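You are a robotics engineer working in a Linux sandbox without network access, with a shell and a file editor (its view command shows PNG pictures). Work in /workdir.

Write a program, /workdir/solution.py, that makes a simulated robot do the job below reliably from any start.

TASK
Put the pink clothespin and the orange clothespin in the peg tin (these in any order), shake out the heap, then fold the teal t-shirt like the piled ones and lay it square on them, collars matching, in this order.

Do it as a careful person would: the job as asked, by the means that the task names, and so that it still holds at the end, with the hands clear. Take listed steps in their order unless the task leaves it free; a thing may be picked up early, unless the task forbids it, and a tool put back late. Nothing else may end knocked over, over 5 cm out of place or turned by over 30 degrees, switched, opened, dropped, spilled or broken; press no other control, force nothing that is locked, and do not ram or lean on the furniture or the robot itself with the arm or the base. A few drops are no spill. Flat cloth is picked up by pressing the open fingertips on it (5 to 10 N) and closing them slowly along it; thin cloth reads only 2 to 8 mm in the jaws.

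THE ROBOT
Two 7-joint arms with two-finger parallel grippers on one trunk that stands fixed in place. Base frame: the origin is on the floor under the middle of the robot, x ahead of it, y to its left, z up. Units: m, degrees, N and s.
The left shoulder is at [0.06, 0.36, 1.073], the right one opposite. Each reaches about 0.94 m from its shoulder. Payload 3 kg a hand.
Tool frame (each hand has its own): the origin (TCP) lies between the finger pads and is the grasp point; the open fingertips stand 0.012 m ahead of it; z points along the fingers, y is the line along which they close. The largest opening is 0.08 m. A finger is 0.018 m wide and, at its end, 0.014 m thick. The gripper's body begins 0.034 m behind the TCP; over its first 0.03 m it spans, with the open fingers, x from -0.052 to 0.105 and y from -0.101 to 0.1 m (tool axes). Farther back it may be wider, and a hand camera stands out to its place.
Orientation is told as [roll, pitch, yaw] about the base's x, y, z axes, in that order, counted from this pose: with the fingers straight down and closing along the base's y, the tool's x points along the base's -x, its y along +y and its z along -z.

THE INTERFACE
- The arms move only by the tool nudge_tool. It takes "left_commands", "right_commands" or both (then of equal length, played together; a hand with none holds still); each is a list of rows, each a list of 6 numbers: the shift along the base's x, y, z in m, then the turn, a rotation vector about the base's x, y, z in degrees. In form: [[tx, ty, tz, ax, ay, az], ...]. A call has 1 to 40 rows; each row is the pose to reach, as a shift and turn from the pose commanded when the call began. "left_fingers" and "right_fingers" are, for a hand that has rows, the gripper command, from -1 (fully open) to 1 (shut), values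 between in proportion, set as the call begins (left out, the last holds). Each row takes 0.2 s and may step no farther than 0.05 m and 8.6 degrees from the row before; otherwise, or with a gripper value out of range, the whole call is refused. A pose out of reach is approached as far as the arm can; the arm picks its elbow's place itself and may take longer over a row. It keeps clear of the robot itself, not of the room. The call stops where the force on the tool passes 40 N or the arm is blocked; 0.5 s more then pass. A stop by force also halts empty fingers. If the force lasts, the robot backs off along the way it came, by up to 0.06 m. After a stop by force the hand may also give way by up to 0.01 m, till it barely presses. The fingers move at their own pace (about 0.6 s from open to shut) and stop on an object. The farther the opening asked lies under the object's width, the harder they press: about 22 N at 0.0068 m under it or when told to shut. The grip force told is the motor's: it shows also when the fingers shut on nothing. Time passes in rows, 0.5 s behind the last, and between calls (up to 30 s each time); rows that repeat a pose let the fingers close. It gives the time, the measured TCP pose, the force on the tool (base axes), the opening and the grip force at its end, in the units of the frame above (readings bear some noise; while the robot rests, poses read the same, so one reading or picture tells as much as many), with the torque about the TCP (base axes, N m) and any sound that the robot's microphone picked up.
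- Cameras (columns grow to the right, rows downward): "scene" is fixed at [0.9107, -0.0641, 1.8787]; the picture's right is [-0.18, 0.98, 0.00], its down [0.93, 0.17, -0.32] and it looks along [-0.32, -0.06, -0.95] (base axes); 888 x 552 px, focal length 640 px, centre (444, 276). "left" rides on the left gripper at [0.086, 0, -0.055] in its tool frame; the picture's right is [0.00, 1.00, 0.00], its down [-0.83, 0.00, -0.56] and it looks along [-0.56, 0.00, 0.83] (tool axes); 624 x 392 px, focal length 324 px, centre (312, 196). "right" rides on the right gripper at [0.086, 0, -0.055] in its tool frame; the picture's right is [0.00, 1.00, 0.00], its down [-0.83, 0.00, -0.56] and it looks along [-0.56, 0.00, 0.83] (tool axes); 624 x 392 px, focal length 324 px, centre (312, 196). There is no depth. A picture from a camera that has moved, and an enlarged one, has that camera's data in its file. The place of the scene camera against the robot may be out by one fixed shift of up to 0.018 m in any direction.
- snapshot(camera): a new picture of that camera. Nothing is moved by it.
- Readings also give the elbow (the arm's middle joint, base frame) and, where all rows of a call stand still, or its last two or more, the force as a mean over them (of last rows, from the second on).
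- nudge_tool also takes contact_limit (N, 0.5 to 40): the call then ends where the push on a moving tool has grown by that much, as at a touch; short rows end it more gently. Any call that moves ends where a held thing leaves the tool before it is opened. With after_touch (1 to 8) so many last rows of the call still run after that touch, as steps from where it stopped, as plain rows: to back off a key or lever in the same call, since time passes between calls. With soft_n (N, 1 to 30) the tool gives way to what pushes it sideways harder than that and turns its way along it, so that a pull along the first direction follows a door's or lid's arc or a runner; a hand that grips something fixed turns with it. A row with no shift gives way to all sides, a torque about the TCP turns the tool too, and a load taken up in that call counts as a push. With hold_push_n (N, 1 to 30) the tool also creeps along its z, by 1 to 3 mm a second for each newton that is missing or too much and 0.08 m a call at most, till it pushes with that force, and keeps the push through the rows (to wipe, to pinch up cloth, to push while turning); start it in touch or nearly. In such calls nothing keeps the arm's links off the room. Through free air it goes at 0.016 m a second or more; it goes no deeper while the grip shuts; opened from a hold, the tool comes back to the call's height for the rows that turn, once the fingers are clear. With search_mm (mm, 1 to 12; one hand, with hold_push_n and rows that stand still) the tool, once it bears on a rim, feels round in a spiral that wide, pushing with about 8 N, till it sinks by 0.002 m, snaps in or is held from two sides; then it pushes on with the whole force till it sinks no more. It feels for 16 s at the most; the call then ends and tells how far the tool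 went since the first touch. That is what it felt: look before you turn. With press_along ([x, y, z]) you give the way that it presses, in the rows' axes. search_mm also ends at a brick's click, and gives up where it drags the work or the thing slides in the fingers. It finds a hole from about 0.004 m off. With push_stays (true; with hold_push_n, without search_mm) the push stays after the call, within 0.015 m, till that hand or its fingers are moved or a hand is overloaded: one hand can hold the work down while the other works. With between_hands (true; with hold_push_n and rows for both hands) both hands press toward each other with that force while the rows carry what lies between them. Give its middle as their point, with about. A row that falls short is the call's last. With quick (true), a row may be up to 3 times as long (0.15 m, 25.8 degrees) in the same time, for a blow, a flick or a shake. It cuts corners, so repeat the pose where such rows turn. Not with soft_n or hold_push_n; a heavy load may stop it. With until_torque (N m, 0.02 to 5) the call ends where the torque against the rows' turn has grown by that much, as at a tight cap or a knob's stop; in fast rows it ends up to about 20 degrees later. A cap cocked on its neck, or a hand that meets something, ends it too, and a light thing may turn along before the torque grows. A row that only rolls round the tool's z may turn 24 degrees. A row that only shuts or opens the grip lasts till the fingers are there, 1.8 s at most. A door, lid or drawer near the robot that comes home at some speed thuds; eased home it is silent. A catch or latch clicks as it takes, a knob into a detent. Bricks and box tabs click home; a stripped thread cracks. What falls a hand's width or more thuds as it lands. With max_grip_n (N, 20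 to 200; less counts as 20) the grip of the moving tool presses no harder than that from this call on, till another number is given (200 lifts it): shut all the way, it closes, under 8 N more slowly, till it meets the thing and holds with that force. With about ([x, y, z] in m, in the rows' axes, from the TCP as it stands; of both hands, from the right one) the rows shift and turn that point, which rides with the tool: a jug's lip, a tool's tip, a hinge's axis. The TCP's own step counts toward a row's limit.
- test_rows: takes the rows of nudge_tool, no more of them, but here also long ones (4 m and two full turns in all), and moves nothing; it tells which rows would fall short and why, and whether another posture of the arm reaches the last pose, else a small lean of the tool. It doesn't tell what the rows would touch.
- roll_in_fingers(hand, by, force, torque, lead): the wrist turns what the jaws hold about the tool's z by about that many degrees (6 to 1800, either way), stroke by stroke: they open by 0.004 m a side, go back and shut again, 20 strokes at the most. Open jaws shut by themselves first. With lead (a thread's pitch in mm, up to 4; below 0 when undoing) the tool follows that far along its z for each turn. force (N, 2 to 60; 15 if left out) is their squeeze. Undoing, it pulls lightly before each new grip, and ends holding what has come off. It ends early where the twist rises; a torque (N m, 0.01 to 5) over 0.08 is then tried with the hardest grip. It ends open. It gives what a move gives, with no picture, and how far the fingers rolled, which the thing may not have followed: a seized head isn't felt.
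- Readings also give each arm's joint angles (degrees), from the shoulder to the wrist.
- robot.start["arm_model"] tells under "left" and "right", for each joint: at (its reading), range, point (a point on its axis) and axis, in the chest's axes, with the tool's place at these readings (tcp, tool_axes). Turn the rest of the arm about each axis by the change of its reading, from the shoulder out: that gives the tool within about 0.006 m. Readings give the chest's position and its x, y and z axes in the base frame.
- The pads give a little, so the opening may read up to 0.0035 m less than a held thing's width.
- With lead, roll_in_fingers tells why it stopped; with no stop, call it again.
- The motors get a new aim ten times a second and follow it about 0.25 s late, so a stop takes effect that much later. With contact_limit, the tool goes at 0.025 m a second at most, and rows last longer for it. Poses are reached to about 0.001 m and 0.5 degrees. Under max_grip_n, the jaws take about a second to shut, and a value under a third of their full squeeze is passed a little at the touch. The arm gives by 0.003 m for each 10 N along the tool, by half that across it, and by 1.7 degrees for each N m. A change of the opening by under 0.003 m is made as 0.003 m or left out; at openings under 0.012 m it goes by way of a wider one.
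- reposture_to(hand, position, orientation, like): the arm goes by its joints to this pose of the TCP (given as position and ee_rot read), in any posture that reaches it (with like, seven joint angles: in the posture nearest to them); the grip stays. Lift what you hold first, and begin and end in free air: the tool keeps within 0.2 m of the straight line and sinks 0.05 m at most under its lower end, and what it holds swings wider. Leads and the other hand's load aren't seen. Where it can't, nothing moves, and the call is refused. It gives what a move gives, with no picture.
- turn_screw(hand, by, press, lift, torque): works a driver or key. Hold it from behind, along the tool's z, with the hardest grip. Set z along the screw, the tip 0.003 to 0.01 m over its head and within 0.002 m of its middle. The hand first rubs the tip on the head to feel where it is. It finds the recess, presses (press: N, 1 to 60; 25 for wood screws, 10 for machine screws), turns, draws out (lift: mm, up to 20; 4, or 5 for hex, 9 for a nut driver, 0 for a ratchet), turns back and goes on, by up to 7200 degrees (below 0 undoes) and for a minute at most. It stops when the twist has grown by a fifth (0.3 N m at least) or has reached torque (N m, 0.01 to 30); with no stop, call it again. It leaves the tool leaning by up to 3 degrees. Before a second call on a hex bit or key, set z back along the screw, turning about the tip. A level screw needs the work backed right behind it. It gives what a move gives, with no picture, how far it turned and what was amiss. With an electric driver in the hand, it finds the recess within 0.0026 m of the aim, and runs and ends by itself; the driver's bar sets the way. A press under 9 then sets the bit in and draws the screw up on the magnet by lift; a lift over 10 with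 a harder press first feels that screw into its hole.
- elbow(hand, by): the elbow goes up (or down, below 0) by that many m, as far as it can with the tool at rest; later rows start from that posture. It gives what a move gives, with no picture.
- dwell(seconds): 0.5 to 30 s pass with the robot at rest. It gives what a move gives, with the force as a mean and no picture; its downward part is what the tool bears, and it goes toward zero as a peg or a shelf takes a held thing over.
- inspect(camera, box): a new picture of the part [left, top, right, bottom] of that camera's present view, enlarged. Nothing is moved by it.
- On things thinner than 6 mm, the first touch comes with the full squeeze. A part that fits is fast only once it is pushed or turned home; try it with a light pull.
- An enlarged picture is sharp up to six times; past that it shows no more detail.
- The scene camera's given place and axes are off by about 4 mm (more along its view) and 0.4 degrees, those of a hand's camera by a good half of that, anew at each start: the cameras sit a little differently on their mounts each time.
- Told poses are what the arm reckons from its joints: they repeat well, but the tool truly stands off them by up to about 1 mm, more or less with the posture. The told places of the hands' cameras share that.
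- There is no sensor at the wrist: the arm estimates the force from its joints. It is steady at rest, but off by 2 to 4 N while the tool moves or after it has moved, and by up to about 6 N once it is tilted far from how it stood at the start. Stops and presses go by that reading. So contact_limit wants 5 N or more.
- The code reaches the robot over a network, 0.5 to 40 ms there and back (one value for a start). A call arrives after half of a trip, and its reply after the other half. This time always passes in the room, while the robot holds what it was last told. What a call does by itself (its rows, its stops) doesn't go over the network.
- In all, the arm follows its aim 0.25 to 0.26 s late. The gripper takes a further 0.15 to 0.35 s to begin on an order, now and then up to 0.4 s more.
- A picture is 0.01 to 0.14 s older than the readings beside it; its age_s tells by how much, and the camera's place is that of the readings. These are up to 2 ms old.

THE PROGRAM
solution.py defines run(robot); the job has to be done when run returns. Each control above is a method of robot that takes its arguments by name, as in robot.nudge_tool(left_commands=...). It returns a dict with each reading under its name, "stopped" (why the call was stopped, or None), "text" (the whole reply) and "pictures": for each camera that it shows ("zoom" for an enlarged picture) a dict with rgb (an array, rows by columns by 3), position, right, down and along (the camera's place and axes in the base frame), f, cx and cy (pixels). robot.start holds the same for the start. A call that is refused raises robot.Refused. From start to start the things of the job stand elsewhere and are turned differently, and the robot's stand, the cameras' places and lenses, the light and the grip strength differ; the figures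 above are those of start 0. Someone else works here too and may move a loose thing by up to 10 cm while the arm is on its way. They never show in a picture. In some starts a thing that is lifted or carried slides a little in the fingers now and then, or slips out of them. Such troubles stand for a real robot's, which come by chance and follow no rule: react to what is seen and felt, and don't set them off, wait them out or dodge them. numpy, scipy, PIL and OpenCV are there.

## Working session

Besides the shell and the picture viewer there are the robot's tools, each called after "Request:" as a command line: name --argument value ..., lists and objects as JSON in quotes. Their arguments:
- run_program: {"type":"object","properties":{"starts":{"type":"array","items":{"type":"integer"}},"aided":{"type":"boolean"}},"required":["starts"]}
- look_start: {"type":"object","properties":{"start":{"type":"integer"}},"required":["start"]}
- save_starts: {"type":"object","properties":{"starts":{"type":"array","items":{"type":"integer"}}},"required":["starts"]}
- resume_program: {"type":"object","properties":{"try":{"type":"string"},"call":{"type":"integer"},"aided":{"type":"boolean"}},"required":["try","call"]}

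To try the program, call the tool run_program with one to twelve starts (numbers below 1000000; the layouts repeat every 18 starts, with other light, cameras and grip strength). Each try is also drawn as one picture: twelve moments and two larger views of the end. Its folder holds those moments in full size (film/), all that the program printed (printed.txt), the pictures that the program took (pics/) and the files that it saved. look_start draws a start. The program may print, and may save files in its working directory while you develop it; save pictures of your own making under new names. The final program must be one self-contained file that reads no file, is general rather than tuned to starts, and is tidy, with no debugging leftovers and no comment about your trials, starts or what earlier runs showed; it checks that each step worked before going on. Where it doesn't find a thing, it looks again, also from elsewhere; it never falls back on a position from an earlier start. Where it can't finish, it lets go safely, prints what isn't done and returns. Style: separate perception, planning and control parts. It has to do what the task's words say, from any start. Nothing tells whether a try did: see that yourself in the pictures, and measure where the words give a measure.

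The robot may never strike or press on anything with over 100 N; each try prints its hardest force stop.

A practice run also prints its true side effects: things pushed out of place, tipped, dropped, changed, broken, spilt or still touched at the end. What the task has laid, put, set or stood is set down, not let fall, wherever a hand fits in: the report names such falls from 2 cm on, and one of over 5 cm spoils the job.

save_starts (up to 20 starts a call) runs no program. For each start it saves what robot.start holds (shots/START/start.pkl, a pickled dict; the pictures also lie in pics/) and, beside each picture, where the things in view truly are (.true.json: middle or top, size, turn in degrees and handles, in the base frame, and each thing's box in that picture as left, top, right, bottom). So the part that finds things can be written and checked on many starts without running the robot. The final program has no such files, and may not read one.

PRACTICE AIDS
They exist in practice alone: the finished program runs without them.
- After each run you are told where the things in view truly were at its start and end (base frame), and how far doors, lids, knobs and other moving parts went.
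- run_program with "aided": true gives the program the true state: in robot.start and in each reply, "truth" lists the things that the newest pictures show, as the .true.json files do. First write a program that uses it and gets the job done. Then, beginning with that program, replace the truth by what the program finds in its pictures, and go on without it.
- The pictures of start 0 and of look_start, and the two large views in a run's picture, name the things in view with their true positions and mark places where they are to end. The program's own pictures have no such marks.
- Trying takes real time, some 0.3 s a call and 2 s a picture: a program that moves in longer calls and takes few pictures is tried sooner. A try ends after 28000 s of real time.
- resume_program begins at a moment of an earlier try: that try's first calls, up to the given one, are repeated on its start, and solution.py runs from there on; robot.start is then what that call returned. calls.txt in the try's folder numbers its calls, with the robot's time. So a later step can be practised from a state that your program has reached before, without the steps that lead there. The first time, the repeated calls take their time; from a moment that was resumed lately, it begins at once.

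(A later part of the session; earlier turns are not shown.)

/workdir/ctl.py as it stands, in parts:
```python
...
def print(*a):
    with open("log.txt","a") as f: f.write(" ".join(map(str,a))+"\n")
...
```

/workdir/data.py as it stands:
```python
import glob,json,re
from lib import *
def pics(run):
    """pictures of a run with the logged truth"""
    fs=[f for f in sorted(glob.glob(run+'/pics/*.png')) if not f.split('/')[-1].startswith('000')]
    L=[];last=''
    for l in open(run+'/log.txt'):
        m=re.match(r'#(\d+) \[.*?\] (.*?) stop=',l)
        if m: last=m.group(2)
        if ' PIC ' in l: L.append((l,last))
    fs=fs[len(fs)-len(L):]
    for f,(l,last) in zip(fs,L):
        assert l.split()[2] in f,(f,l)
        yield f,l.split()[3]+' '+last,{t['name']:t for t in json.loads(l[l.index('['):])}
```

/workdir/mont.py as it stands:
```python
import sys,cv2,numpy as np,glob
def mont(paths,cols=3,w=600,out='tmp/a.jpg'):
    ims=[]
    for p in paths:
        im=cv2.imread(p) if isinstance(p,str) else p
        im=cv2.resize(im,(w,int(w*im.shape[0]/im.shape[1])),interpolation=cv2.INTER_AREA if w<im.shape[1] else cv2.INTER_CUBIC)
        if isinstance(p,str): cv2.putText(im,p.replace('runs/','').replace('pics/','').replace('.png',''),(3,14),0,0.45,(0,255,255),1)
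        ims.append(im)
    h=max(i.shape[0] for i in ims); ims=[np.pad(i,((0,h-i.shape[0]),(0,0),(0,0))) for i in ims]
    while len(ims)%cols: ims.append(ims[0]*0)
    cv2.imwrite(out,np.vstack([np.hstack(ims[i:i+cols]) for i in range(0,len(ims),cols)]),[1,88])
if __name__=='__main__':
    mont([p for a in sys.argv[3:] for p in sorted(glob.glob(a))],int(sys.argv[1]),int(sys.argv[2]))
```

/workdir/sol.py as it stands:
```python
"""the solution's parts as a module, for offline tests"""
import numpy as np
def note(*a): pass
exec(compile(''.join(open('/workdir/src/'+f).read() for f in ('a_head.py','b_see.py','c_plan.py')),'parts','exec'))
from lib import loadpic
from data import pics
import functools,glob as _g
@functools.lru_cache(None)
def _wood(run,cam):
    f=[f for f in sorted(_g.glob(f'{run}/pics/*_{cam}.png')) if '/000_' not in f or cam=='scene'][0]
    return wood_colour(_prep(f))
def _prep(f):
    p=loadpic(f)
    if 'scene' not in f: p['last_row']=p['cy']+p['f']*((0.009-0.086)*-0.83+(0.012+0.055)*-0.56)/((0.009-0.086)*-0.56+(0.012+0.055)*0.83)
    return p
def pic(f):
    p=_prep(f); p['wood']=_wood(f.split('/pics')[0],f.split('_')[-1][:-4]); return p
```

```bash
cd /workdir && cat fin.py nt.py st.py t_end.py mock2.py; cat src/x2.py; ls runs | tail -40
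```

```text
"""final state in the pile's frame: fin.py runglob caller_regex cam idx"""
import sys,glob,re
from data import pics
from lib import *
from mont import mont
def frame_ortho(p,c,ang,z,res=0.001,A=0.26,B=0.22):
    a=np.arange(A,-A,-res); b=np.arange(B,-B,-res); X,Y=np.meshgrid(a,b,indexing='ij'); t=np.radians(ang)
    P=np.stack([c[0]+X*np.cos(t)-Y*np.sin(t),c[1]+X*np.sin(t)+Y*np.cos(t),np.full_like(X,z)],-1)
    uv=project(p,P).astype(np.float32)-0.5
    im=cv2.remap(p['rgb'],uv[...,0],uv[...,1],cv2.INTER_CUBIC)[:,:,::-1].copy()
    for m,col in((0,(0,255,255)),(0.025,(0,0,255)),(-0.025,(0,0,255))):
        o=im.copy(); cv2.rectangle(o,(int((B-0.143-m)/res),int((A-0.186-m)/res)),(int((B+0.143+m)/res),int((A+0.186+m)/res)),col,1); im=cv2.addWeighted(im,0.45,o,0.55,0)
    return im
if __name__=='__main__':
    ims=[]; idx=[int(i) for i in sys.argv[4].split(',')]; res=float(sys.argv[5]) if len(sys.argv)>5 else 0.0012
    for run in sorted(glob.glob('runs/'+sys.argv[1]),key=lambda r:(r.split('_')[0],int(re.findall(r'\d+',r)[-1]))):
        b=None; got=[]
        for f,c,t in pics(run):
            b=t.get('folded beige t-shirt',b)
            if re.search(sys.argv[2],c) and sys.argv[3] in f: got.append((f,b))
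        for i in idx:
            if -len(got)<=i<len(got):
                f,b=got[i]; im=frame_ortho(loadpic(f),b['centre'],b['yaw']+90,0.797,res)
                cv2.putText(im,f.replace('runs/','').replace('pics/','')[:-4],(3,12),0,0.42,(0,255,255),1); ims.append(im)
    mont(ims,min(len(ims),int(sys.argv[6]) if len(sys.argv)>6 else 4),ims[0].shape[1])
"""notes and force stops only"""
import sys,re
keys=sys.argv[1]
for d in sys.argv[2:]:
    L=open(d+'/log.txt').read().split('\n'); out=[]
    for i,l in enumerate(L):
        if re.match(keys,l): out.append(l)
        elif l.startswith('#') and ('limit at 40' in l or 'left the tool' in l or 'blocked' in l): out.append('!'+l.split()[0]+' '+l.split()[3]+(' 40N' if 'limit' in l else ' lost' if 'left the' in l else ' blocked')+re.search(r'\((\w)',l[l.index('stop='):]).group(1))
    print(d[5:],'; '.join(out))
import sys,glob
from data import pics
from lib import *
from mont import mont
# usage: st.py run_prefix caller_regex camera z x0,x1,y0,y1 res cols [index list]
import re
def select(pre,rx,cam,idx=None):
    for run in sorted(glob.glob(f'runs/{pre}'),key=lambda r:(r.split('_')[0],int(re.findall(r'\d+',r)[-1]))):
        try: got=[(f,c,t) for f,c,t in pics(run) if re.search(rx,c) and cam in f]
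        except Exception as e: print(run,e); continue
        if idx is not None: got=[got[i] for i in idx if -len(got)<=i<len(got)]
        yield from got
if __name__=='__main__':
    pre,rx,cam=sys.argv[1:4]; idx=[int(i) for i in sys.argv[8].split(',')] if len(sys.argv)>8 else None
    ims=[]
    for f,c,t in select(pre,rx,cam,idx):
        if sys.argv[4]=='raw':
            im=cv2.imread(f)
            if sys.argv[5]!='-':
                l,tp,r,b=map(int,sys.argv[5].split(',')); im=im[tp:b,l:r].copy()
            w=int(sys.argv[6]); im=cv2.resize(im,(w,w*im.shape[0]//im.shape[1]),interpolation=cv2.INTER_AREA if w<im.shape[1] else cv2.INTER_CUBIC)
        else:
            z=float(sys.argv[4]); x0,x1,y0,y1=map(float,sys.argv[5].split(',')); res=float(sys.argv[6])
            im=grid(ortho(loadpic(f),z,(x0,x1),(y0,y1),res),(x0,x1),(y0,y1),res)[:,:,::-1].copy()
        cv2.putText(im,f.replace('runs/','').replace('pics/','').replace('.png',''),(30,im.shape[0]-8),0,0.42,(0,255,255),1); ims.append(im)
    mont(ims,int(sys.argv[7]),ims[0].shape[1])
from sol import *
from st import select
from lib import ortho,grid
from mont import mont
import sys,re,json,cv2
ims=[]
for f,c,t in select(sys.argv[1],'take_collar_end','right',[0]):
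    T=[v for k,v in t.items() if 'teal' in k][0]; X=(0.45,0.92); Y=(-0.37,0.15); r=0.0013
    im=grid(ortho(pic(f),0.757,X,Y,r),X,Y,r)[:,:,::-1].copy()
    px=lambda p:(int((Y[1]-p[1])/r),int((X[1]-p[0])/r))
    K=T['own_corners']; cv2.line(im,px(K[0]),px(K[1]),(0,0,255),1)
    L=open(f.split('/pics')[0]+'/log.txt').read().split('\n'); i=[k for k,l in enumerate(L) if l.startswith('ENDGAP')]
    if i:
        i=i[0]; p=[json.loads(re.search(r'\[.*?\]',L[i-k]).group(0)) for k in (2,1)]
        for q in p: cv2.circle(im,px(q),6,(255,0,255),2)
        cv2.putText(im,f[9:16]+' '+L[i][6:],(30,im.shape[0]-8),0,0.5,(0,255,255),1)
    ims.append(im)
mont(ims,5,ims[0].shape[1])
"""kinematic dry run with faked perception: prints rows out of reach, joint jumps, and arm clearances"""
import sys,types,numpy as np,pickle,os,traceback
from kin import *
from ctl import R0
from clear import clearance
class Refused(Exception): pass
def who():
    f=sys._getframe(2); w=[]
    while f and len(w)<2:
        if f.f_code.co_filename=='solution.py' and f.f_code.co_name not in('move','travel','stay','set_gap','call','reposture'): w.append(f"{f.f_code.co_name}:{f.f_lineno}")
        f=f.f_back
    return ' '.join(w)
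def stack():
    f=sys._getframe(1); w=[]
    while f: w.append(f.f_code.co_name); f=f.f_back
    return w
class Mock:
    Refused=Refused
    def __init__(s,n):
        s.start=pickle.load(open(f'/workdir/shots/{n}/start.pkl','rb')); s.t=0; s.n=0
        s.q={h:np.array(s.start[h+'_joint angles'],float) for h in ('left','right')}
        s.cmd={h:fk(h,s.q[h]) for h in s.q}; s.gap={h:0.08 for h in s.q}; s.F={h:[0,0,0] for h in s.q}; s.stop=None; s.marks={}
    def reply(s):
        d=dict(s.start); d.update(time=s.t,stopped=s.stop,truth=[]); s.stop=None
        for h in s.q:
            P,T=fk(h,s.q[h]); d[h+'_position']=P.round(4).tolist(); d[h+'_ee_rot']=Rot.from_matrix(T@R0).as_euler("xyz",degrees=True).round(2).tolist(); d[h+'_joint angles']=s.q[h].round().tolist(); d[h+'_finger_gap']=s.gap[h]; d[h+'_wrist_force']=s.F[h]
        return d
    def snapshot(s,camera): return s.reply()
    def reposture_to(s,hand,position,orientation,like=None):
        R=rpy(*orientation); q,e,a=ik(hand,position,R,like if like is not None else s.q[hand],200)
        if e>0.002: print('reposture fails',hand,position,who())
        s.q[hand]=q; s.cmd[hand]=(np.array(position,float),R); s.t+=4; print('  repost',hand,q.round(),clearance(s.q['left'],s.q['right'])); return s.reply()
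    def dwell(s,seconds): s.t+=seconds; return s.reply()
    def nudge_tool(s,quick=False,**a):
        k=3 if quick else 1; s.n+=1; H=[h for h in s.q if h+'_commands' in a]; st=stack()
        for w in st:
            if w in STEPS: s.marks.setdefault(w,round(s.t))
        rows={h:np.array(a[h+'_commands']) for h in H}; n=len(rows[H[0]]); assert 1<=n<=40
        base=dict(s.cmd); prev={h:np.zeros(6) for h in H}; worst={h:0 for h in H}; dq={h:0 for h in H}; cl=(9,)
        for h in H:
            s.F[h]=[0,0,0]
            if h+'_fingers' in a: s.gap[h]=max(0.012 if 'pick_pin' in st else 0.0065,(1-a[h+'_fingers'])*0.04)
        if 'stretch' in st:
            d=np.linalg.norm(base['left'][0]-base['right'][0]); want=0.76 if 'lay_diagonal' in st else 0.56 if 'shake_out' in st else d+0.01
            for h in H: rows[h]=rows[h]*(want-d)/2/np.linalg.norm(rows[h][-1,:3])
            s.stop='contact'
        for i in range(n):
            for h in H:
                r=rows[h][i]; p0,Ra=base[h]
                assert np.linalg.norm(r[:3]-prev[h][:3])<=0.05*k+1e-9
                assert (Rot.from_rotvec(r[3:],degrees=True)*Rot.from_rotvec(prev[h][3:],degrees=True).inv()).magnitude()<=np.radians(8.6*k)
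                prev[h]=r; p=p0+r[:3]
                if 'hold_push_n' in a and 'between_hands' not in a:
                    s.F[h]=(-8*Ra[:,2]).tolist()
                    if n>1: p=p+0.014*Ra[:,2]
                s.cmd[h]=(p,Rot.from_rotvec(r[3:],degrees=True).as_matrix()@Ra)
                q,e,an=ik(h,*s.cmd[h],s.q[h]); dq[h]=max(dq[h],np.abs(q-s.q[h]).max()); s.q[h]=q; worst[h]=max(worst[h],e,an/1000)
            cl=min(cl,clearance(s.q['left'],s.q['right']))
        for h in H:
            if worst[h]>0.002 or dq[h]>25*(1.6 if quick else 1) or VERB: print('call',s.n,who(),h,'short %.3f'%worst[h],'dq %.0f'%dq[h],s.cmd[h][0].round(3),s.q[h].round())
        if cl[0]<0.19: print('   clearance',who(),cl)
        s.t+=0.5+0.2*n; return s.reply()
VERB='-v' in sys.argv
STEPS='put_pins_in_tin slide_pile take_lobe take_tail lay_diagonal take_shoulder shake_out take_waist lay_doubled take_fold_end take_collar_end lay_on_pile'.split()
n=int(sys.argv[1]); m=Mock(n); os.chdir('/workdir/tmp'); open('log.txt','w')
G={}; exec(compile(open('/workdir/solution.py').read(),'solution.py','exec'),G)
Place,Box,GRID=G['Place'],G['Box'],G['GRID']; A=np.array
S=dict(pin=0,pile=0)
def rect(x0,x1,y0,y1): return (GRID[...,0]>x0)&(GRID[...,0]<x1)&(GRID[...,1]>y0)&(GRID[...,1]<y1)
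def dot(x,y,r): return np.linalg.norm(GRID-[x,y],axis=-1)<r
G['wood_colour']=lambda p:(0,0)
G['find_footprint']=lambda ps: dot(0.73,-0.005,0.11)|(dot(0.665,-0.10,0.03) if n in(0,1,3,7,9) else dot(0.79,0.08,0.03))
G['find_tin']=lambda p:Box(A([0.65,0.31]),80.,0.135,0.11)
def npick(): return S['pin']
G['pins_in']=lambda p,t:{c:A([0.65,0.33]) for c in ('pink','orange')[:S['pin']//2]}
def find_pin(p,c,h):
    if S['pin']%2: return Box(A([0.6,0.16]),0.,0.076,0.02)
    return Box(A([0.65,-0.58] if c=='pink' else [0.86,-0.55]),10.,0.076,0.02)
G['find_pin']=find_pin
lp=G['Job'].lay_pin
def lay_pin(*a): lp(*a); S['pin']+=1
G['Job'].lay_pin=lay_pin
def pile_now():
    return S.get('at') or Place(A([0.76,-0.38]),3.)
sp=G['Job'].slide_pile
def slide_pile(j,goal): sp(j,goal); S['at']=goal
G['Job'].slide_pile=slide_pile
def find_pile(p,*a): q=pile_now(); return Box(q.centre,q.angle,0.372,0.286)
G['find_pile']=G['find_stack']=find_pile
G['Job'].locate_pile.__defaults__=(find_pile,); G['Job'].bring_pile.__defaults__=G['Job'].bring_pile.__defaults__[:-1]+(find_pile,)
def shirt_mask(p,*a):
    st=stack()
    return (rect(0.64,0.68,-0.08,0.2) if 'take_tail' in st else rect(0.57,0.92,-0.37,0.075) if 'take_fold_end' in st else rect(0.525,0.98,-0.48,0.2)),np.ones(GRID.shape[:2],bool)
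G['shirt_mask']=shirt_mask
G['fit_outline']=lambda *a,**k:(Place(A([0.72,0.187]),131.) if 'take_shoulder' in stack() else Place(A([0.76,0.14]),86.) if 'take_waist' in stack() else Place(A([0.825,-0.15]),1.),0.002)
G['run'](m); print('time',m.t,m.marks); os.system('grep -A30 Traceback log.txt')

SLIDES=[(12,12,None),(15,12,None),(12,22,None),(9,16,None),(12,16,0.0),(12,16,0.002)]
def run(robot):
    note('CLOCK',_time.strftime('%H:%M:%S'))
    job = Job(robot)
    heap = job.locate_heap()
    job.locate_pile((0.76, -0.38))
    job.put_pins_in_tin(heap)
    home = job.locate_pile(job.pile.centre)
    for c in range(2):
        for goal in (TURNING_SPOT,TURNED_PILE,home):
            job.slide_pile(goal); p=job.locate_pile(goal.centre)
            b,g=robot.thing('beige'),robot.thing('grey')
            note('PILE',goal.local(p.centre),p.angle-goal.angle,b and g and (np.round(np.subtract(b['centre'],g['centre'])[:2],3).tolist(),b['yaw']-g['yaw']))
    note('CLOCK',_time.strftime('%H:%M:%S'))
def variant(n):
    k=[0,1,2,3,4,5,7,8,9,13,14,17].index(n)%4
    return {'in':[(13,18),(11,18),(5,6),(5,6)][k],'most':[13,14,20,20][k],'height':[0.022,0.020,0.020,0.020][k],'lift':[0.005,0.012,0.005,0.0][k]}
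020_start13
020_start14
020_start17
020_start2
020_start3
020_start4
020_start5
020_start7
020_start8
020_start9
021_start0
021_start1
021_start13
021_start14
021_start17
021_start2
021_start3
021_start4
021_start5
021_start7
021_start8
021_start9
022_start0
022_start1
022_start2
022_start3
023_start4
023_start5
024_start0
024_start1
024_start13
024_start14
024_start17
024_start2
024_start3
024_start4
024_start5
024_start7
024_start8
024_start9
```

```bash
cd /workdir && python fin.py '021_*' 'look_from.*lay_on_pile' right 0 0.001 5; ls tmp | head -30
```

```text
a.jpg
a.png
a1.jpg
a2.jpg
b.jpg
log.txt
m0.jpg
m1.jpg
o1
o2
q.py
q2.py
q3.py
q4.py
q5.py
q6.py
q7.py
t1.py
t2.py
```

View /workdir/tmp/a.jpg

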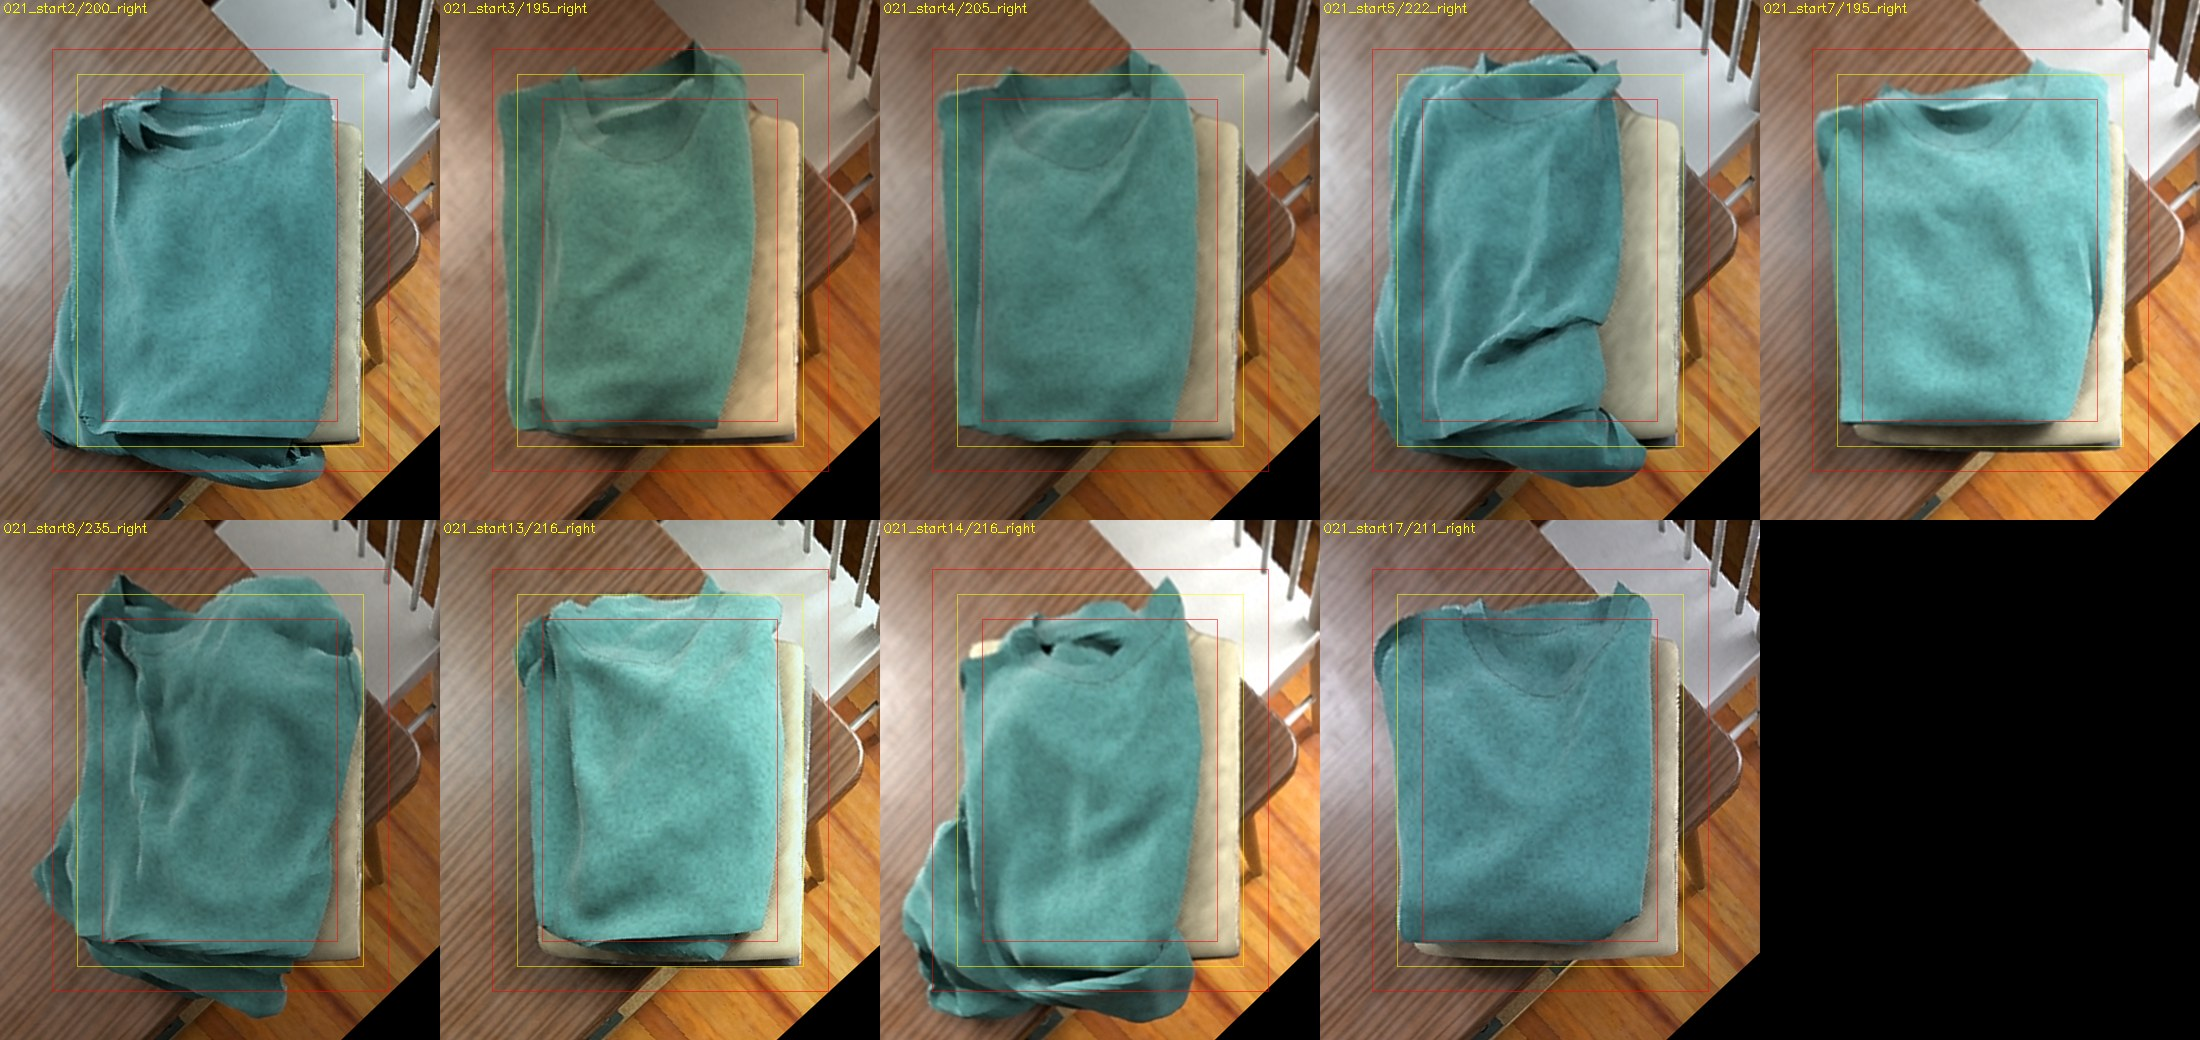

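```bash
cd /workdir && python t_end.py '021_*'; python t_tab.py '021_*'; python nt.py 'FOLDEDGE|ENDGAP|SPAN|CROSS' runs/021_start{3,4,5,7,17}
```

```text
start2   flat neck  336 sh  210  200 hem  324  302 | laid neck  323 sh  193  224 hem  274  224 | drawn neck  339 sh  221  262 hem  307  256 y   78 -265
start3   flat neck  328 sh  200  186 hem  309  267 | laid neck  305 sh  154  213 hem  205  243 | drawn neck  322 sh  155  236 hem  272  265 y   60 -309
start4   flat neck  340 sh  210  196 hem  318  292 | laid neck  323 sh  156  207 hem  240  245 | drawn neck  326 sh  190  264 hem  266  245 y   23 -290
start5   flat neck  344 sh  236  216 hem  286  289 | laid neck  373 sh  216  229 hem  198  205 | drawn neck  377 sh  221  279 hem  205  243 y   43 -234
start7   flat neck  338 sh  210  182 hem  291  308 | laid neck  327 sh  171  210 hem  206  238 | drawn neck  340 sh  210  274 hem  261  255 y   70 -293
start8   flat neck  342 sh  224  271 hem  307  228 | laid neck  346 sh  221  247 hem  208  201 | drawn neck  352 sh  242  300 hem  233  232 y   -8 -298
start9   flat neck  347 sh  217  228 hem  299  291 | laid neck  336 sh  182  240 hem  218  227 | drawn neck  336 sh  172  281 hem  217  257 y   52 -291
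start13  flat neck  335 sh  205  182 hem  310  286 | laid neck  314 sh  186  222 hem  275  233 | drawn neck  339 sh  217  272 hem  307  265 y   37 -288
start14  flat neck  338 sh  217  189 hem  310  286 | laid neck  312 sh  147  212 hem  271  201 | drawn neck  334 sh  168  269 hem  291  256 y   75 -298
start17  flat neck  313 sh  190  158 hem  316  252 | laid neck  288 sh  154  202 hem  282  271 | drawn neck  303 sh  169  233 hem  294  292 y   69 -285
021_start3 CROSS [0.7184, -0.1827] -7.043 [0.6822, -0.4543] 83.1572 [-0.21, 0.234] -0.1626 0.1779; SPAN 0.3409; FOLDEDGE [0.5746, 0.0403] -0.01 -0.056; ENDGAP 0.0049; SPAN 0.2648; !#168 slide_pile:793 40Nr
021_start4 CROSS [0.7368, -0.202] -0.5051 [0.7356, -0.4841] 88.727 [-0.218, 0.232] -0.1798 0.1582; SPAN 0.3369; FOLDEDGE [0.5741, 0.0506] -0.008 -0.068; ENDGAP 0.0049; SPAN 0.2663; !#179 slide_pile:793 40Nr; !#188 slide_pile:793 40Nr
021_start5 CROSS [0.7563, -0.2119] -4.4152 [0.7346, -0.4997] 85.1009 [-0.238, 0.216] -0.1999 0.1391; SPAN 0.3405; FOLDEDGE [0.5745, 0.0519] -0.012 -0.076; ENDGAP 0.0039; SPAN 0.3053; !#193 slide_pile:793 40Nr
021_start7 CROSS [0.7688, -0.2085] 4.1536 [0.8009, -0.4882] 87.7094 [-0.24, 0.206] -0.2124 0.1265; SPAN 0.3375; FOLDEDGE [0.5746, 0.0612] -0.014 -0.089; ENDGAP 0.0067; SPAN 0.2731; !#168 slide_pile:793 40Nr; !#177 slide_pile:793 40Nr
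021_start17 CROSS [0.7791, -0.1756] 0.4753 [0.7809, -0.4329] 90.8185 [-0.246, 0.19] -0.2221 0.1159; SPAN 0.3384; FOLDEDGE [0.5752, 0.0651] -0.02 -0.085; ENDGAP 0.004; SPAN 0.2831; !#184 slide_pile:793 40Nr; !#193 slide_pile:793 40Nr
```

View /workdir/tmp/a.jpg

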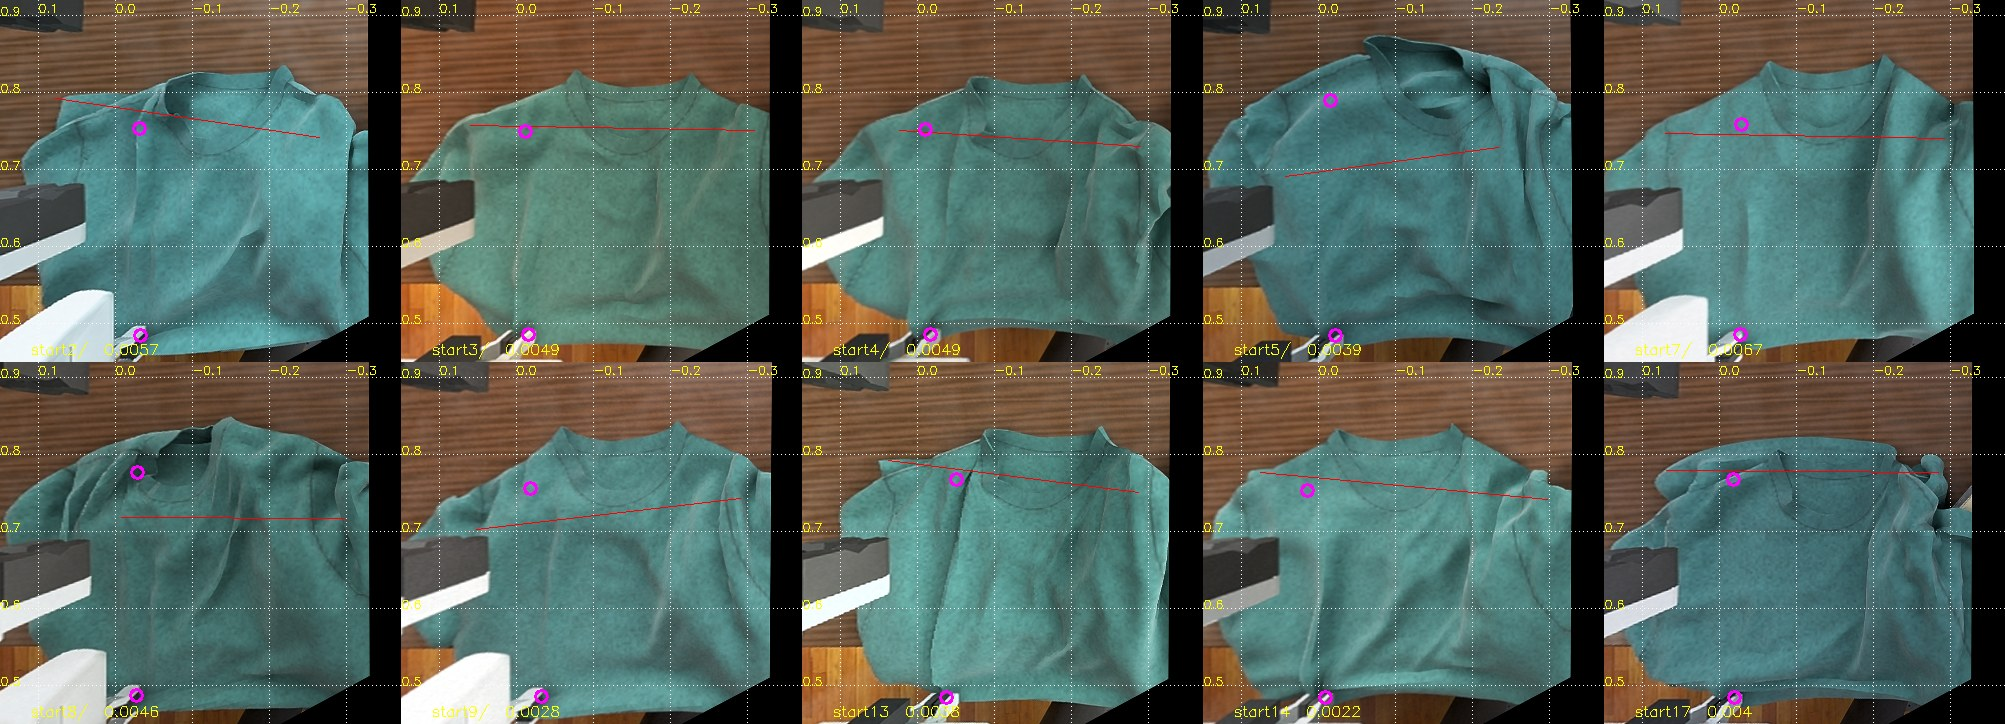

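```bash
cd /workdir && python st.py '021_*' 'take_waist' left 0.753 0.48,1.08,-0.45,0.35 0.0018 5 0; cp tmp/a.jpg tmp/a1.jpg;  python st.py '021_*' 'take_waist' right 0.753 0.48,1.08,-0.7,0.1 0.0018 5 0; python nt.py 'WIDTH|NECKFIT' runs/021_*
```

```text
021_start0 !#85 slide_pile:793 40Nr; !#122 pinch:817 40Nr
021_start1 !#84 slide_pile:793 40Nr; !#116 pinch:817 40Nr; !#117 lay_diagonal:864 lostr
021_start13 !#90 slide_pile:793 40Nr; WIDTH 0.4444; NECKFIT [0.7392, 0.1301] 90.3252 0.001; NECKFIT [0.8201, -0.1706] -1.9402 0.0021; !#189 slide_pile:793 40Nr; !#198 slide_pile:793 40Nr; !#205 slide_pile:793 40Nr
021_start14 !#86 slide_pile:793 40Nr; WIDTH 0.4148; NECKFIT [0.7479, 0.1303] 88.756 0.0014; NECKFIT [0.8154, -0.1003] 2.3763 0.0014; !#188 slide_pile:793 40Nr; !#197 slide_pile:793 40Nr; !#206 slide_pile:793 40Nr
021_start17 WIDTH 0.4132; NECKFIT [0.7769, 0.1288] 90.3609 0.0013; NECKFIT [0.8161, -0.1563] -5.2294 0.0055; !#184 slide_pile:793 40Nr; !#193 slide_pile:793 40Nr
021_start2 !#74 slide_pile:793 40Nr; WIDTH 0.4224; NECKFIT [0.7468, 0.1338] 89.4038 0.0011; NECKFIT [0.821, -0.1607] 2.1383 0.0035; !#173 slide_pile:793 40Nr; !#182 slide_pile:793 40Nr
021_start3 WIDTH 0.4128; NECKFIT [0.7612, 0.1388] 82.8903 0.0008; NECKFIT [0.8046, -0.149] -1.893 0.0011; !#168 slide_pile:793 40Nr
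021_start4 WIDTH 0.4324; NECKFIT [0.7383, 0.1319] 89.7509 0.0014; NECKFIT [0.8076, -0.1467] -1.4741 0.0023; !#179 slide_pile:793 40Nr; !#188 slide_pile:793 40Nr
021_start5 WIDTH 0.4444; NECKFIT [0.7819, 0.1286] 85.7461 0.0007; NECKFIT [0.8508, -0.1852] -14.017 0.005; !#193 slide_pile:793 40Nr
021_start7 WIDTH 0.4468; NECKFIT [0.7309, 0.1226] 96.3017 0.001; NECKFIT [0.8229, -0.1421] 3.9796 0.001; !#168 slide_pile:793 40Nr; !#177 slide_pile:793 40Nr
021_start8 !#101 slide_pile:793 40Nr; WIDTH 0.4184; NECKFIT [0.7605, 0.1366] 73.4316 0.0019; NECKFIT [0.8303, -0.1033] 11.8521 0.0043; !#205 slide_pile:793 40Nr; !#214 slide_pile:793 40Nr
021_start9 !#99 pinch:817 40Nr; WIDTH 0.442; NECKFIT [0.7646, 0.1485] 84.0373 0.0006; NECKFIT [0.8161, -0.1329] 2.4379 0.0007; !#151 lay_on_pile:976 lostr
```

View /workdir/tmp/a1.jpg

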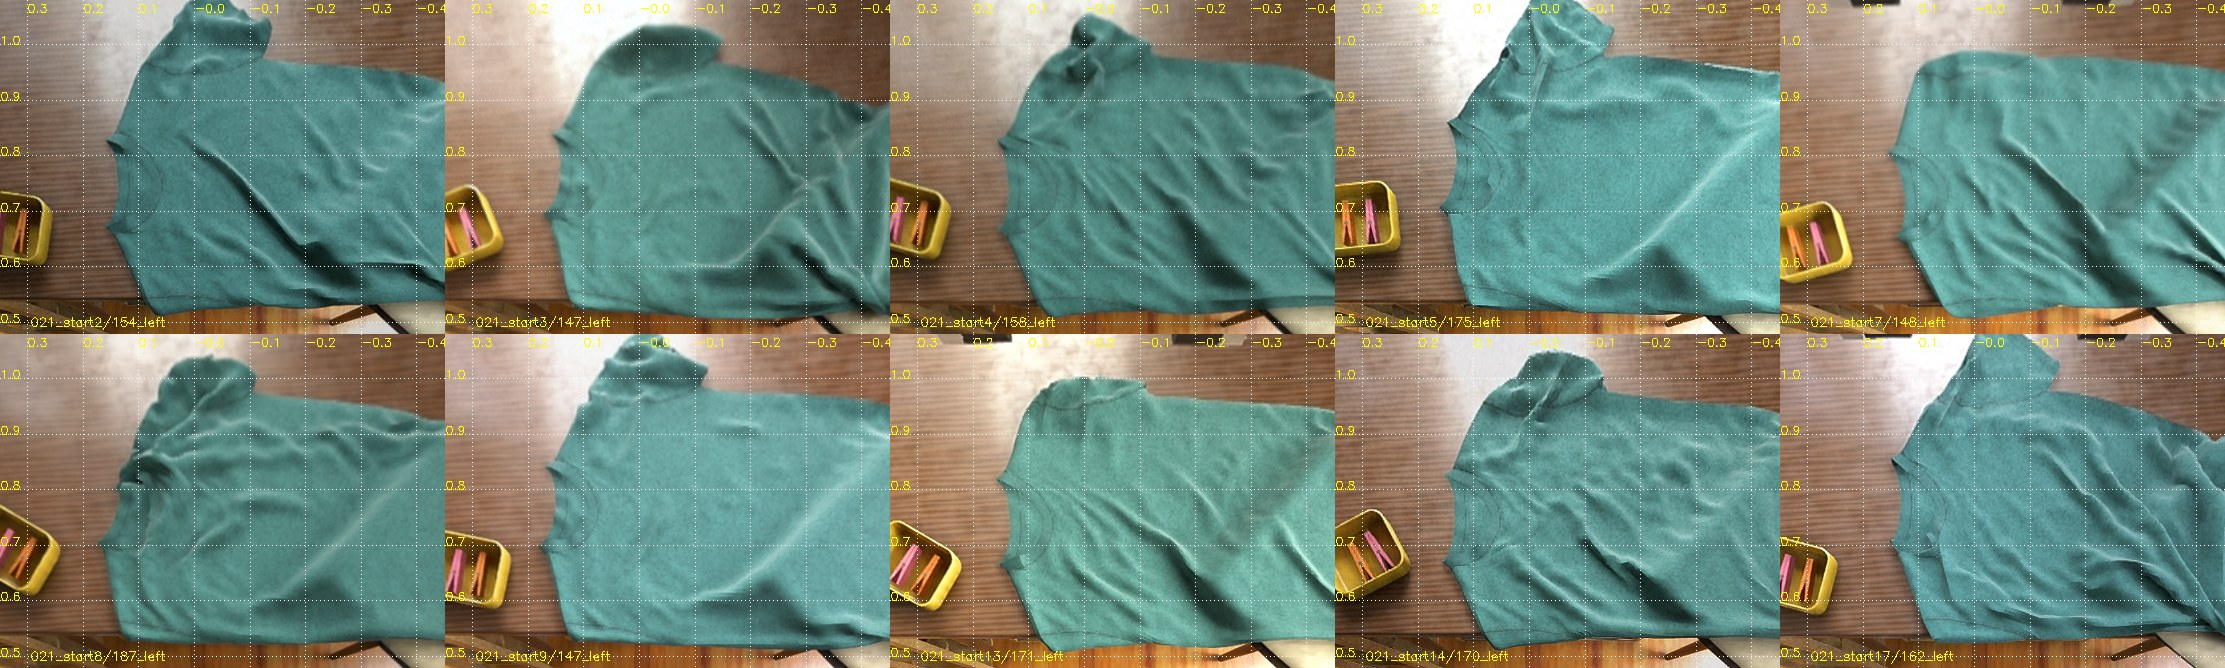

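View /workdir/tmp/a.jpg

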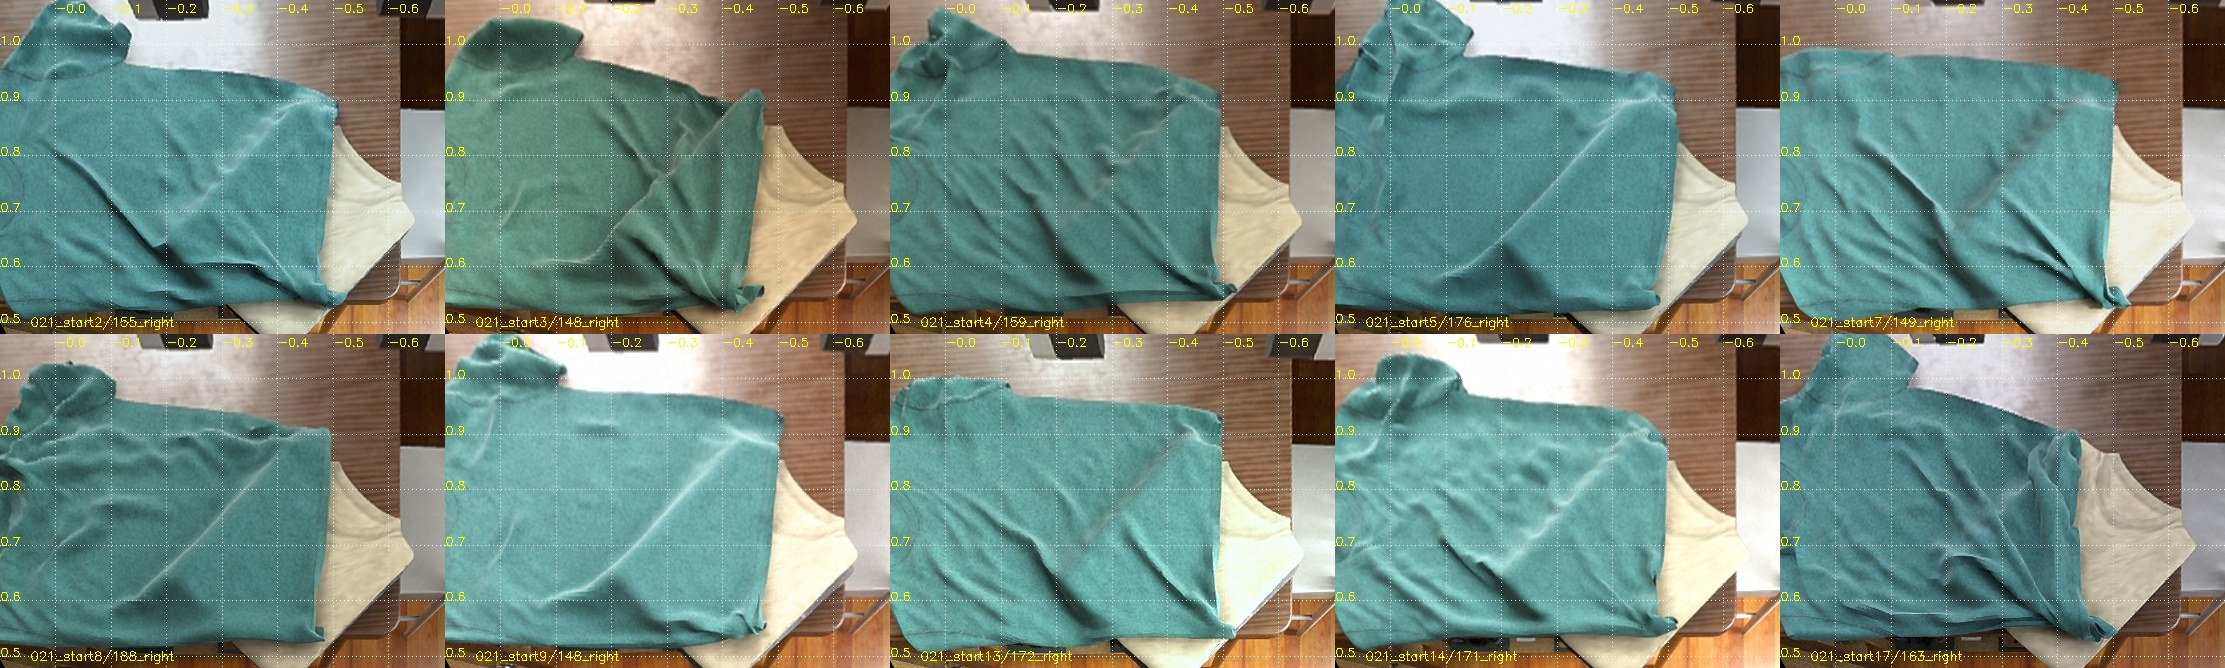

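```bash
cd /workdir && python nt.py 'SLID|PILE' runs/024_start{3,8,17}; grep -n -A2 'slide_pile' runs/024_start17/log.txt | head -24 | cut -c1-200; grep -h 'PIC right' runs/024_start17/log.txt | tail -7 | head -1 | cut -c1-900; cat runs/024_start17/printed.txt | head
```

```text
024_start3 SLID [-0.15, 11.0] None 0.773 0.7697; PILE [0.0396, 0.0208] 8.6157 ([-0.004, 0.003], 1.0); SLID [-0.165, 11.0] None 0.7736 0.7694; PILE [0.0088, 0.0146] 3.8141 ([-0.003, 0.004], 1.0); SLID [-0.16, 11.0] None 0.7708 0.7723; PILE [0.0163, 0.0031] 0.0 ([-0.014, -0.004], 1.0); SLID [-0.16, 11.0] None 0.7735 0.7699; PILE [0.0311, 0.0155] 6.3402 ([-0.02, 0.001], -3.0); SLID [-0.165, 11.0] None 0.7731 0.7697; PILE [0.0005, 0.0085] 0.0 ([-0.017, 0.006], -3.0); SLID [-0.165, 11.0] None 0.7693 0.7719; PILE [0.0047, 0.0048] 0.8338 ([-0.022, -0.007], 0.0)
024_start8 SLID [-0.13, 11.0] None 0.7694 0.7699; PILE [0.0094, 0.0045] 3.8141 ([0.005, 0.0], 1.0); SLID [-0.165, 11.0] None 0.775 0.769; PILE [-0.0114, 0.0104] 5.1944 ([0.014, -0.01], 1.0); SLID [-0.14, 11.0] None 0.7683 0.7716; PILE [-0.0099, 0.0039] 2.8482 ([0.007, -0.001], 1.0); SLID [-0.12, 11.0] None 0.77 0.77; PILE [0.0134, 0.0042] 3.9575 ([0.012, -0.009], 0.0); SLID [-0.165, 11.0] None 0.7754 0.7694; PILE [-0.0044, 0.0093] 2.1211 ([0.015, -0.016], 0.0); SLID [-0.155, 11.0] None 0.7703 0.7731; PILE [0.0068, 0.0036] 0.6058 ([0.012, -0.004], 0.0)
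024_start17 SLID [-0.145, 11.0] None 0.7703 0.7711; PILE [0.0952, 0.1124] 51.5819 ([-0.005, 0.002], 3.0); SLID [-0.165, 11.0] None 0.7742 0.7696; PILE [0.0173, 0.011] 5.9541 ([0.006, -0.002], 2.0); SLID [-0.165, 11.0] None 0.7703 0.7722; PILE [0.0175, 0.0025] 2.6978 ([-0.003, -0.003], 1.0); SLID [-0.165, 11.0] None 0.7714 0.7722; PILE [0.1017, 0.1001] 42.0643 ([-0.005, 0.005], 1.0); SLID [-0.165, 11.0] None 0.7749 0.7704; PILE [0.013, 0.0081] 3.9576 ([0.003, -0.005], 0.0); SLID [-0.165, 11.0] None 0.7699 0.7714; PILE [0.0169, 0.001] 0.3537 ([-0.005, -0.006], 0.0)
200:#82 [94.5s rt177] slide_pile:790 run:1025 stop=None
201-     l [0.6125, -0.2218, 0.7943] [11.0, -5.2, -87.4] F [-0.6, -2.5, 1.2] gap 0.005 q [34.9, 65.2, 19.8, 62.4, -31.1, 46.0, -24.8]
202-     r [0.6723, -0.592, 0.7946] [0.1, -5.7, 92.7] F [1.8, -0.3, 0.2] gap 0.08 q [-2.3, 44.5, -21.5, 98.5, 29.1, 45.2, -132.8]
203:#83 [95.8s rt180] slide_pile:791 run:1025 stop=None
204-     l [0.6144, -0.2476, 0.7697] [10.8, -5.2, -87.4] F [-0.9, -1.5, 2.1] gap 0.005 q [39.2, 75.2, 19.4, 46.7, -29.8, 50.9, -27.0]
205-     r [0.6707, -0.5659, 0.7699] [0.1, -5.7, 92.6] F [2.0, -1.5, 0.3] gap 0.08 q [-1.3, 45.7, -19.6, 100.4, 29.8, 41.5, -131.6]
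206:#84 [97.5s rt184] slide_pile:792 run:1025 stop=None
207-     l [0.6181, -0.26, 0.7701] [10.8, -5.1, -87.4] F [-0.1, 7.8, 3.2] gap 0.005 q [43.5, 84.8, 19.0, 27.8, -27.4, 58.8, -31.0]
208-     r [0.6677, -0.5569, 0.7709] [0.0, -5.2, 92.9] F [2.4, -12.5, 0.9] gap 0.08 q [-0.3, 44.7, -19.5, 102.2, 29.5, 40.2, -131.0]
209:#85 [98.2s rt186] slide_pile:793 run:1025 stop=None
210-     l [0.6186, -0.2599, 0.7703] [10.9, -5.1, -87.4] F [-1.0, 10.2, 3.7] gap 0.005 q [43.6, 85.1, 18.9, 27.3, -27.3, 58.9, -31.1]
211-     r [0.6674, -0.5567, 0.7711] [-0.1, -5.1, 92.9] F [2.5, -14.0, 0.4] gap 0.08 q [-0.2, 44.6, -19.5, 102.4, 29.4, 40.1, -131.0]
--
213:#86 [100.2s rt189] slide_pile:796 run:1025 stop=None
214-     l [0.6109, -0.234, 0.9305] [11.0, -5.5, -87.5] F [0.2, -2.3, 0.3] gap 0.005 q [33.1, 55.3, 25.4, 61.1, -30.3, 57.9, -26.3]
215-     r [0.6728, -0.5789, 0.9298] [0.1, -5.6, 92.9] F [1.0, -0.9, 1.2] gap 0.08 q [1.7, 30.3, -25.7, 100.3, 21.5, 56.3, -126.7]
--
229:#93 [108.5s rt204] slide_pile:790 run:1025 stop=None
230-     l [0.5849, -0.2328, 0.7946] [11.1, -4.9, -83.9] F [-1.6, -1.6, 1.1] gap 0.005 q [36.0, 63.1, 20.4, 66.2, -33.7, 45.8, -17.1]
231-     r [0.6897, -0.5919, 0.794] [0.2, -6.0, 96.6] F [1.2, -0.8, 1.2] gap 0.08 q [-7.1, 45.9, -16.1, 94.0, 23.4, 46.5, -132.4]
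232:#94 [110.6s rt207] slide_pile:791 run:1025 stop=None
233-     l [0.588, -0.2583, 0.7698] [11.1, -5.0, -83.9] F [-1.4, -0.2, 1.0] gap 0.005 q [40.0, 72.2, 19.8, 52.6, -32.6, 49.5, -18.9]
234-     r [0.6872, -0.5664, 0.7705] [0.1, -6.0, 96.6] F [1.2, -1.6, -0.5] gap 0.08 q [-5.0, 47.1, -15.7, 96.2, 25.1, 43.2, -131.9]
235:#95 [112.3s rt211] slide_pile:792 run:1025 stop=None
#99 PIC right look:635 [{"name": "pink clothespin", "centre": [0.642, 0.341, 0.762], "yaw": -103.0}, {"name": "peg tin inside", "top": [0.642, 0.323, 0.754], "yaw": -105.0}, {"name": "orange clothespin", "centre": [0.636, 0.299, 0.762], "yaw": -102.0}, {"name": "teal t-shirt", "centre": [0.736, -0.025, 0.791], "corners": [[0.811, 0.104, 0.759], [0.633, 0.046, 0.759], [0.671, -0.11, 0.808], [0.836, -0.089, 0.758]], "top_z": 0.881, "own_corners": [[0.831, -0.012, 0.759], [0.728, -0.047, 0.751], [0.822, 0.082, 0.758], [0.811, -0.089, 0.751]], "lies_open": 0.12, "neck": [0.63, 0.009, 0.754]}, {"name": "folded beige t-shirt", "centre": [0.676, -0.442, 0.779], "yaw": -130.0}, {"name": "folded grey t-shirt", "centre": [0.67, -0.44, 0.759], "yaw": -132.0}]
{'in': (5, 6), 'most': 20, 'height': 0.02, 'lift': 0.0}
```

```bash
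cd /workdir && python - <<'E'
import json,glob,numpy as np
for n in range(18):
    t=json.load(open(glob.glob(f'shots/{n}/pics/*scene.true.json')[0])) if glob.glob(f'shots/{n}/pics/*scene.true.json') else None
    if t is None: print(n,glob.glob(f'shots/{n}/*')); continue
    T=t if isinstance(t,list) else t.get('things',t)
    out=[]
    for x in T:
        if any(k in x['name'] for k in('beige','teal')): out.append((x['name'][:12],np.round(x.get('centre'),3).tolist()[:2],x.get('yaw')))
    print(n,out)
print([x for x in T if 'teal' in x['name']]); print([x for x in T if 'beige' in x['name']])
E
```

```text
0 [('teal t-shirt', [0.724, 0.005], None), ('folded beige', [0.765, -0.399], -87.0)]
1 [('teal t-shirt', [0.724, 0.005], None), ('folded beige', [0.765, -0.399], -87.0)]
2 [('teal t-shirt', [0.736, -0.025], None)]
3 [('teal t-shirt', [0.724, 0.005], None), ('folded beige', [0.765, -0.399], -87.0)]
4 [('teal t-shirt', [0.736, -0.025], None), ('folded beige', [0.76, -0.366], -88.0)]
5 [('teal t-shirt', [0.736, -0.025], None), ('folded beige', [0.765, -0.399], -87.0)]
6 [('teal t-shirt', [0.736, -0.025], None)]
7 [('teal t-shirt', [0.724, 0.005], None), ('folded beige', [0.762, -0.393], -88.0)]
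8 [('teal t-shirt', [0.736, -0.025], None)]
9 [('teal t-shirt', [0.724, 0.005], None), ('folded beige', [0.753, -0.388], -87.0)]
10 [('teal t-shirt', [0.736, -0.025], None), ('folded beige', [0.765, -0.399], -87.0)]
11 [('teal t-shirt', [0.736, -0.025], None), ('folded beige', [0.765, -0.399], -87.0)]
12 [('teal t-shirt', [0.724, 0.005], None), ('folded beige', [0.765, -0.399], -87.0)]
13 [('teal t-shirt', [0.736, -0.025], None), ('folded beige', [0.765, -0.399], -87.0)]
14 [('teal t-shirt', [0.736, -0.025], None), ('folded beige', [0.765, -0.399], -87.0)]
15 [('teal t-shirt', [0.736, -0.025], None), ('folded beige', [0.765, -0.399], -87.0)]
16 [('teal t-shirt', [0.736, -0.025], None)]
17 [('teal t-shirt', [0.736, -0.025], None)]
[{'name': 'teal t-shirt', 'centre': [0.736, -0.025, 0.791], 'corners': [[0.811, 0.104, 0.759], [0.633, 0.046, 0.759], [0.671, -0.11, 0.808], [0.836, -0.089, 0.758]], 'top_z': 0.881, 'own_corners': [[0.831, -0.012, 0.759], [0.728, -0.047, 0.751], [0.822, 0.082, 0.758], [0.811, -0.089, 0.751]], 'lies_open': 0.12, 'neck': [0.63, 0.009, 0.754], 'box': [422, 325, 540, 433]}]
[]
```

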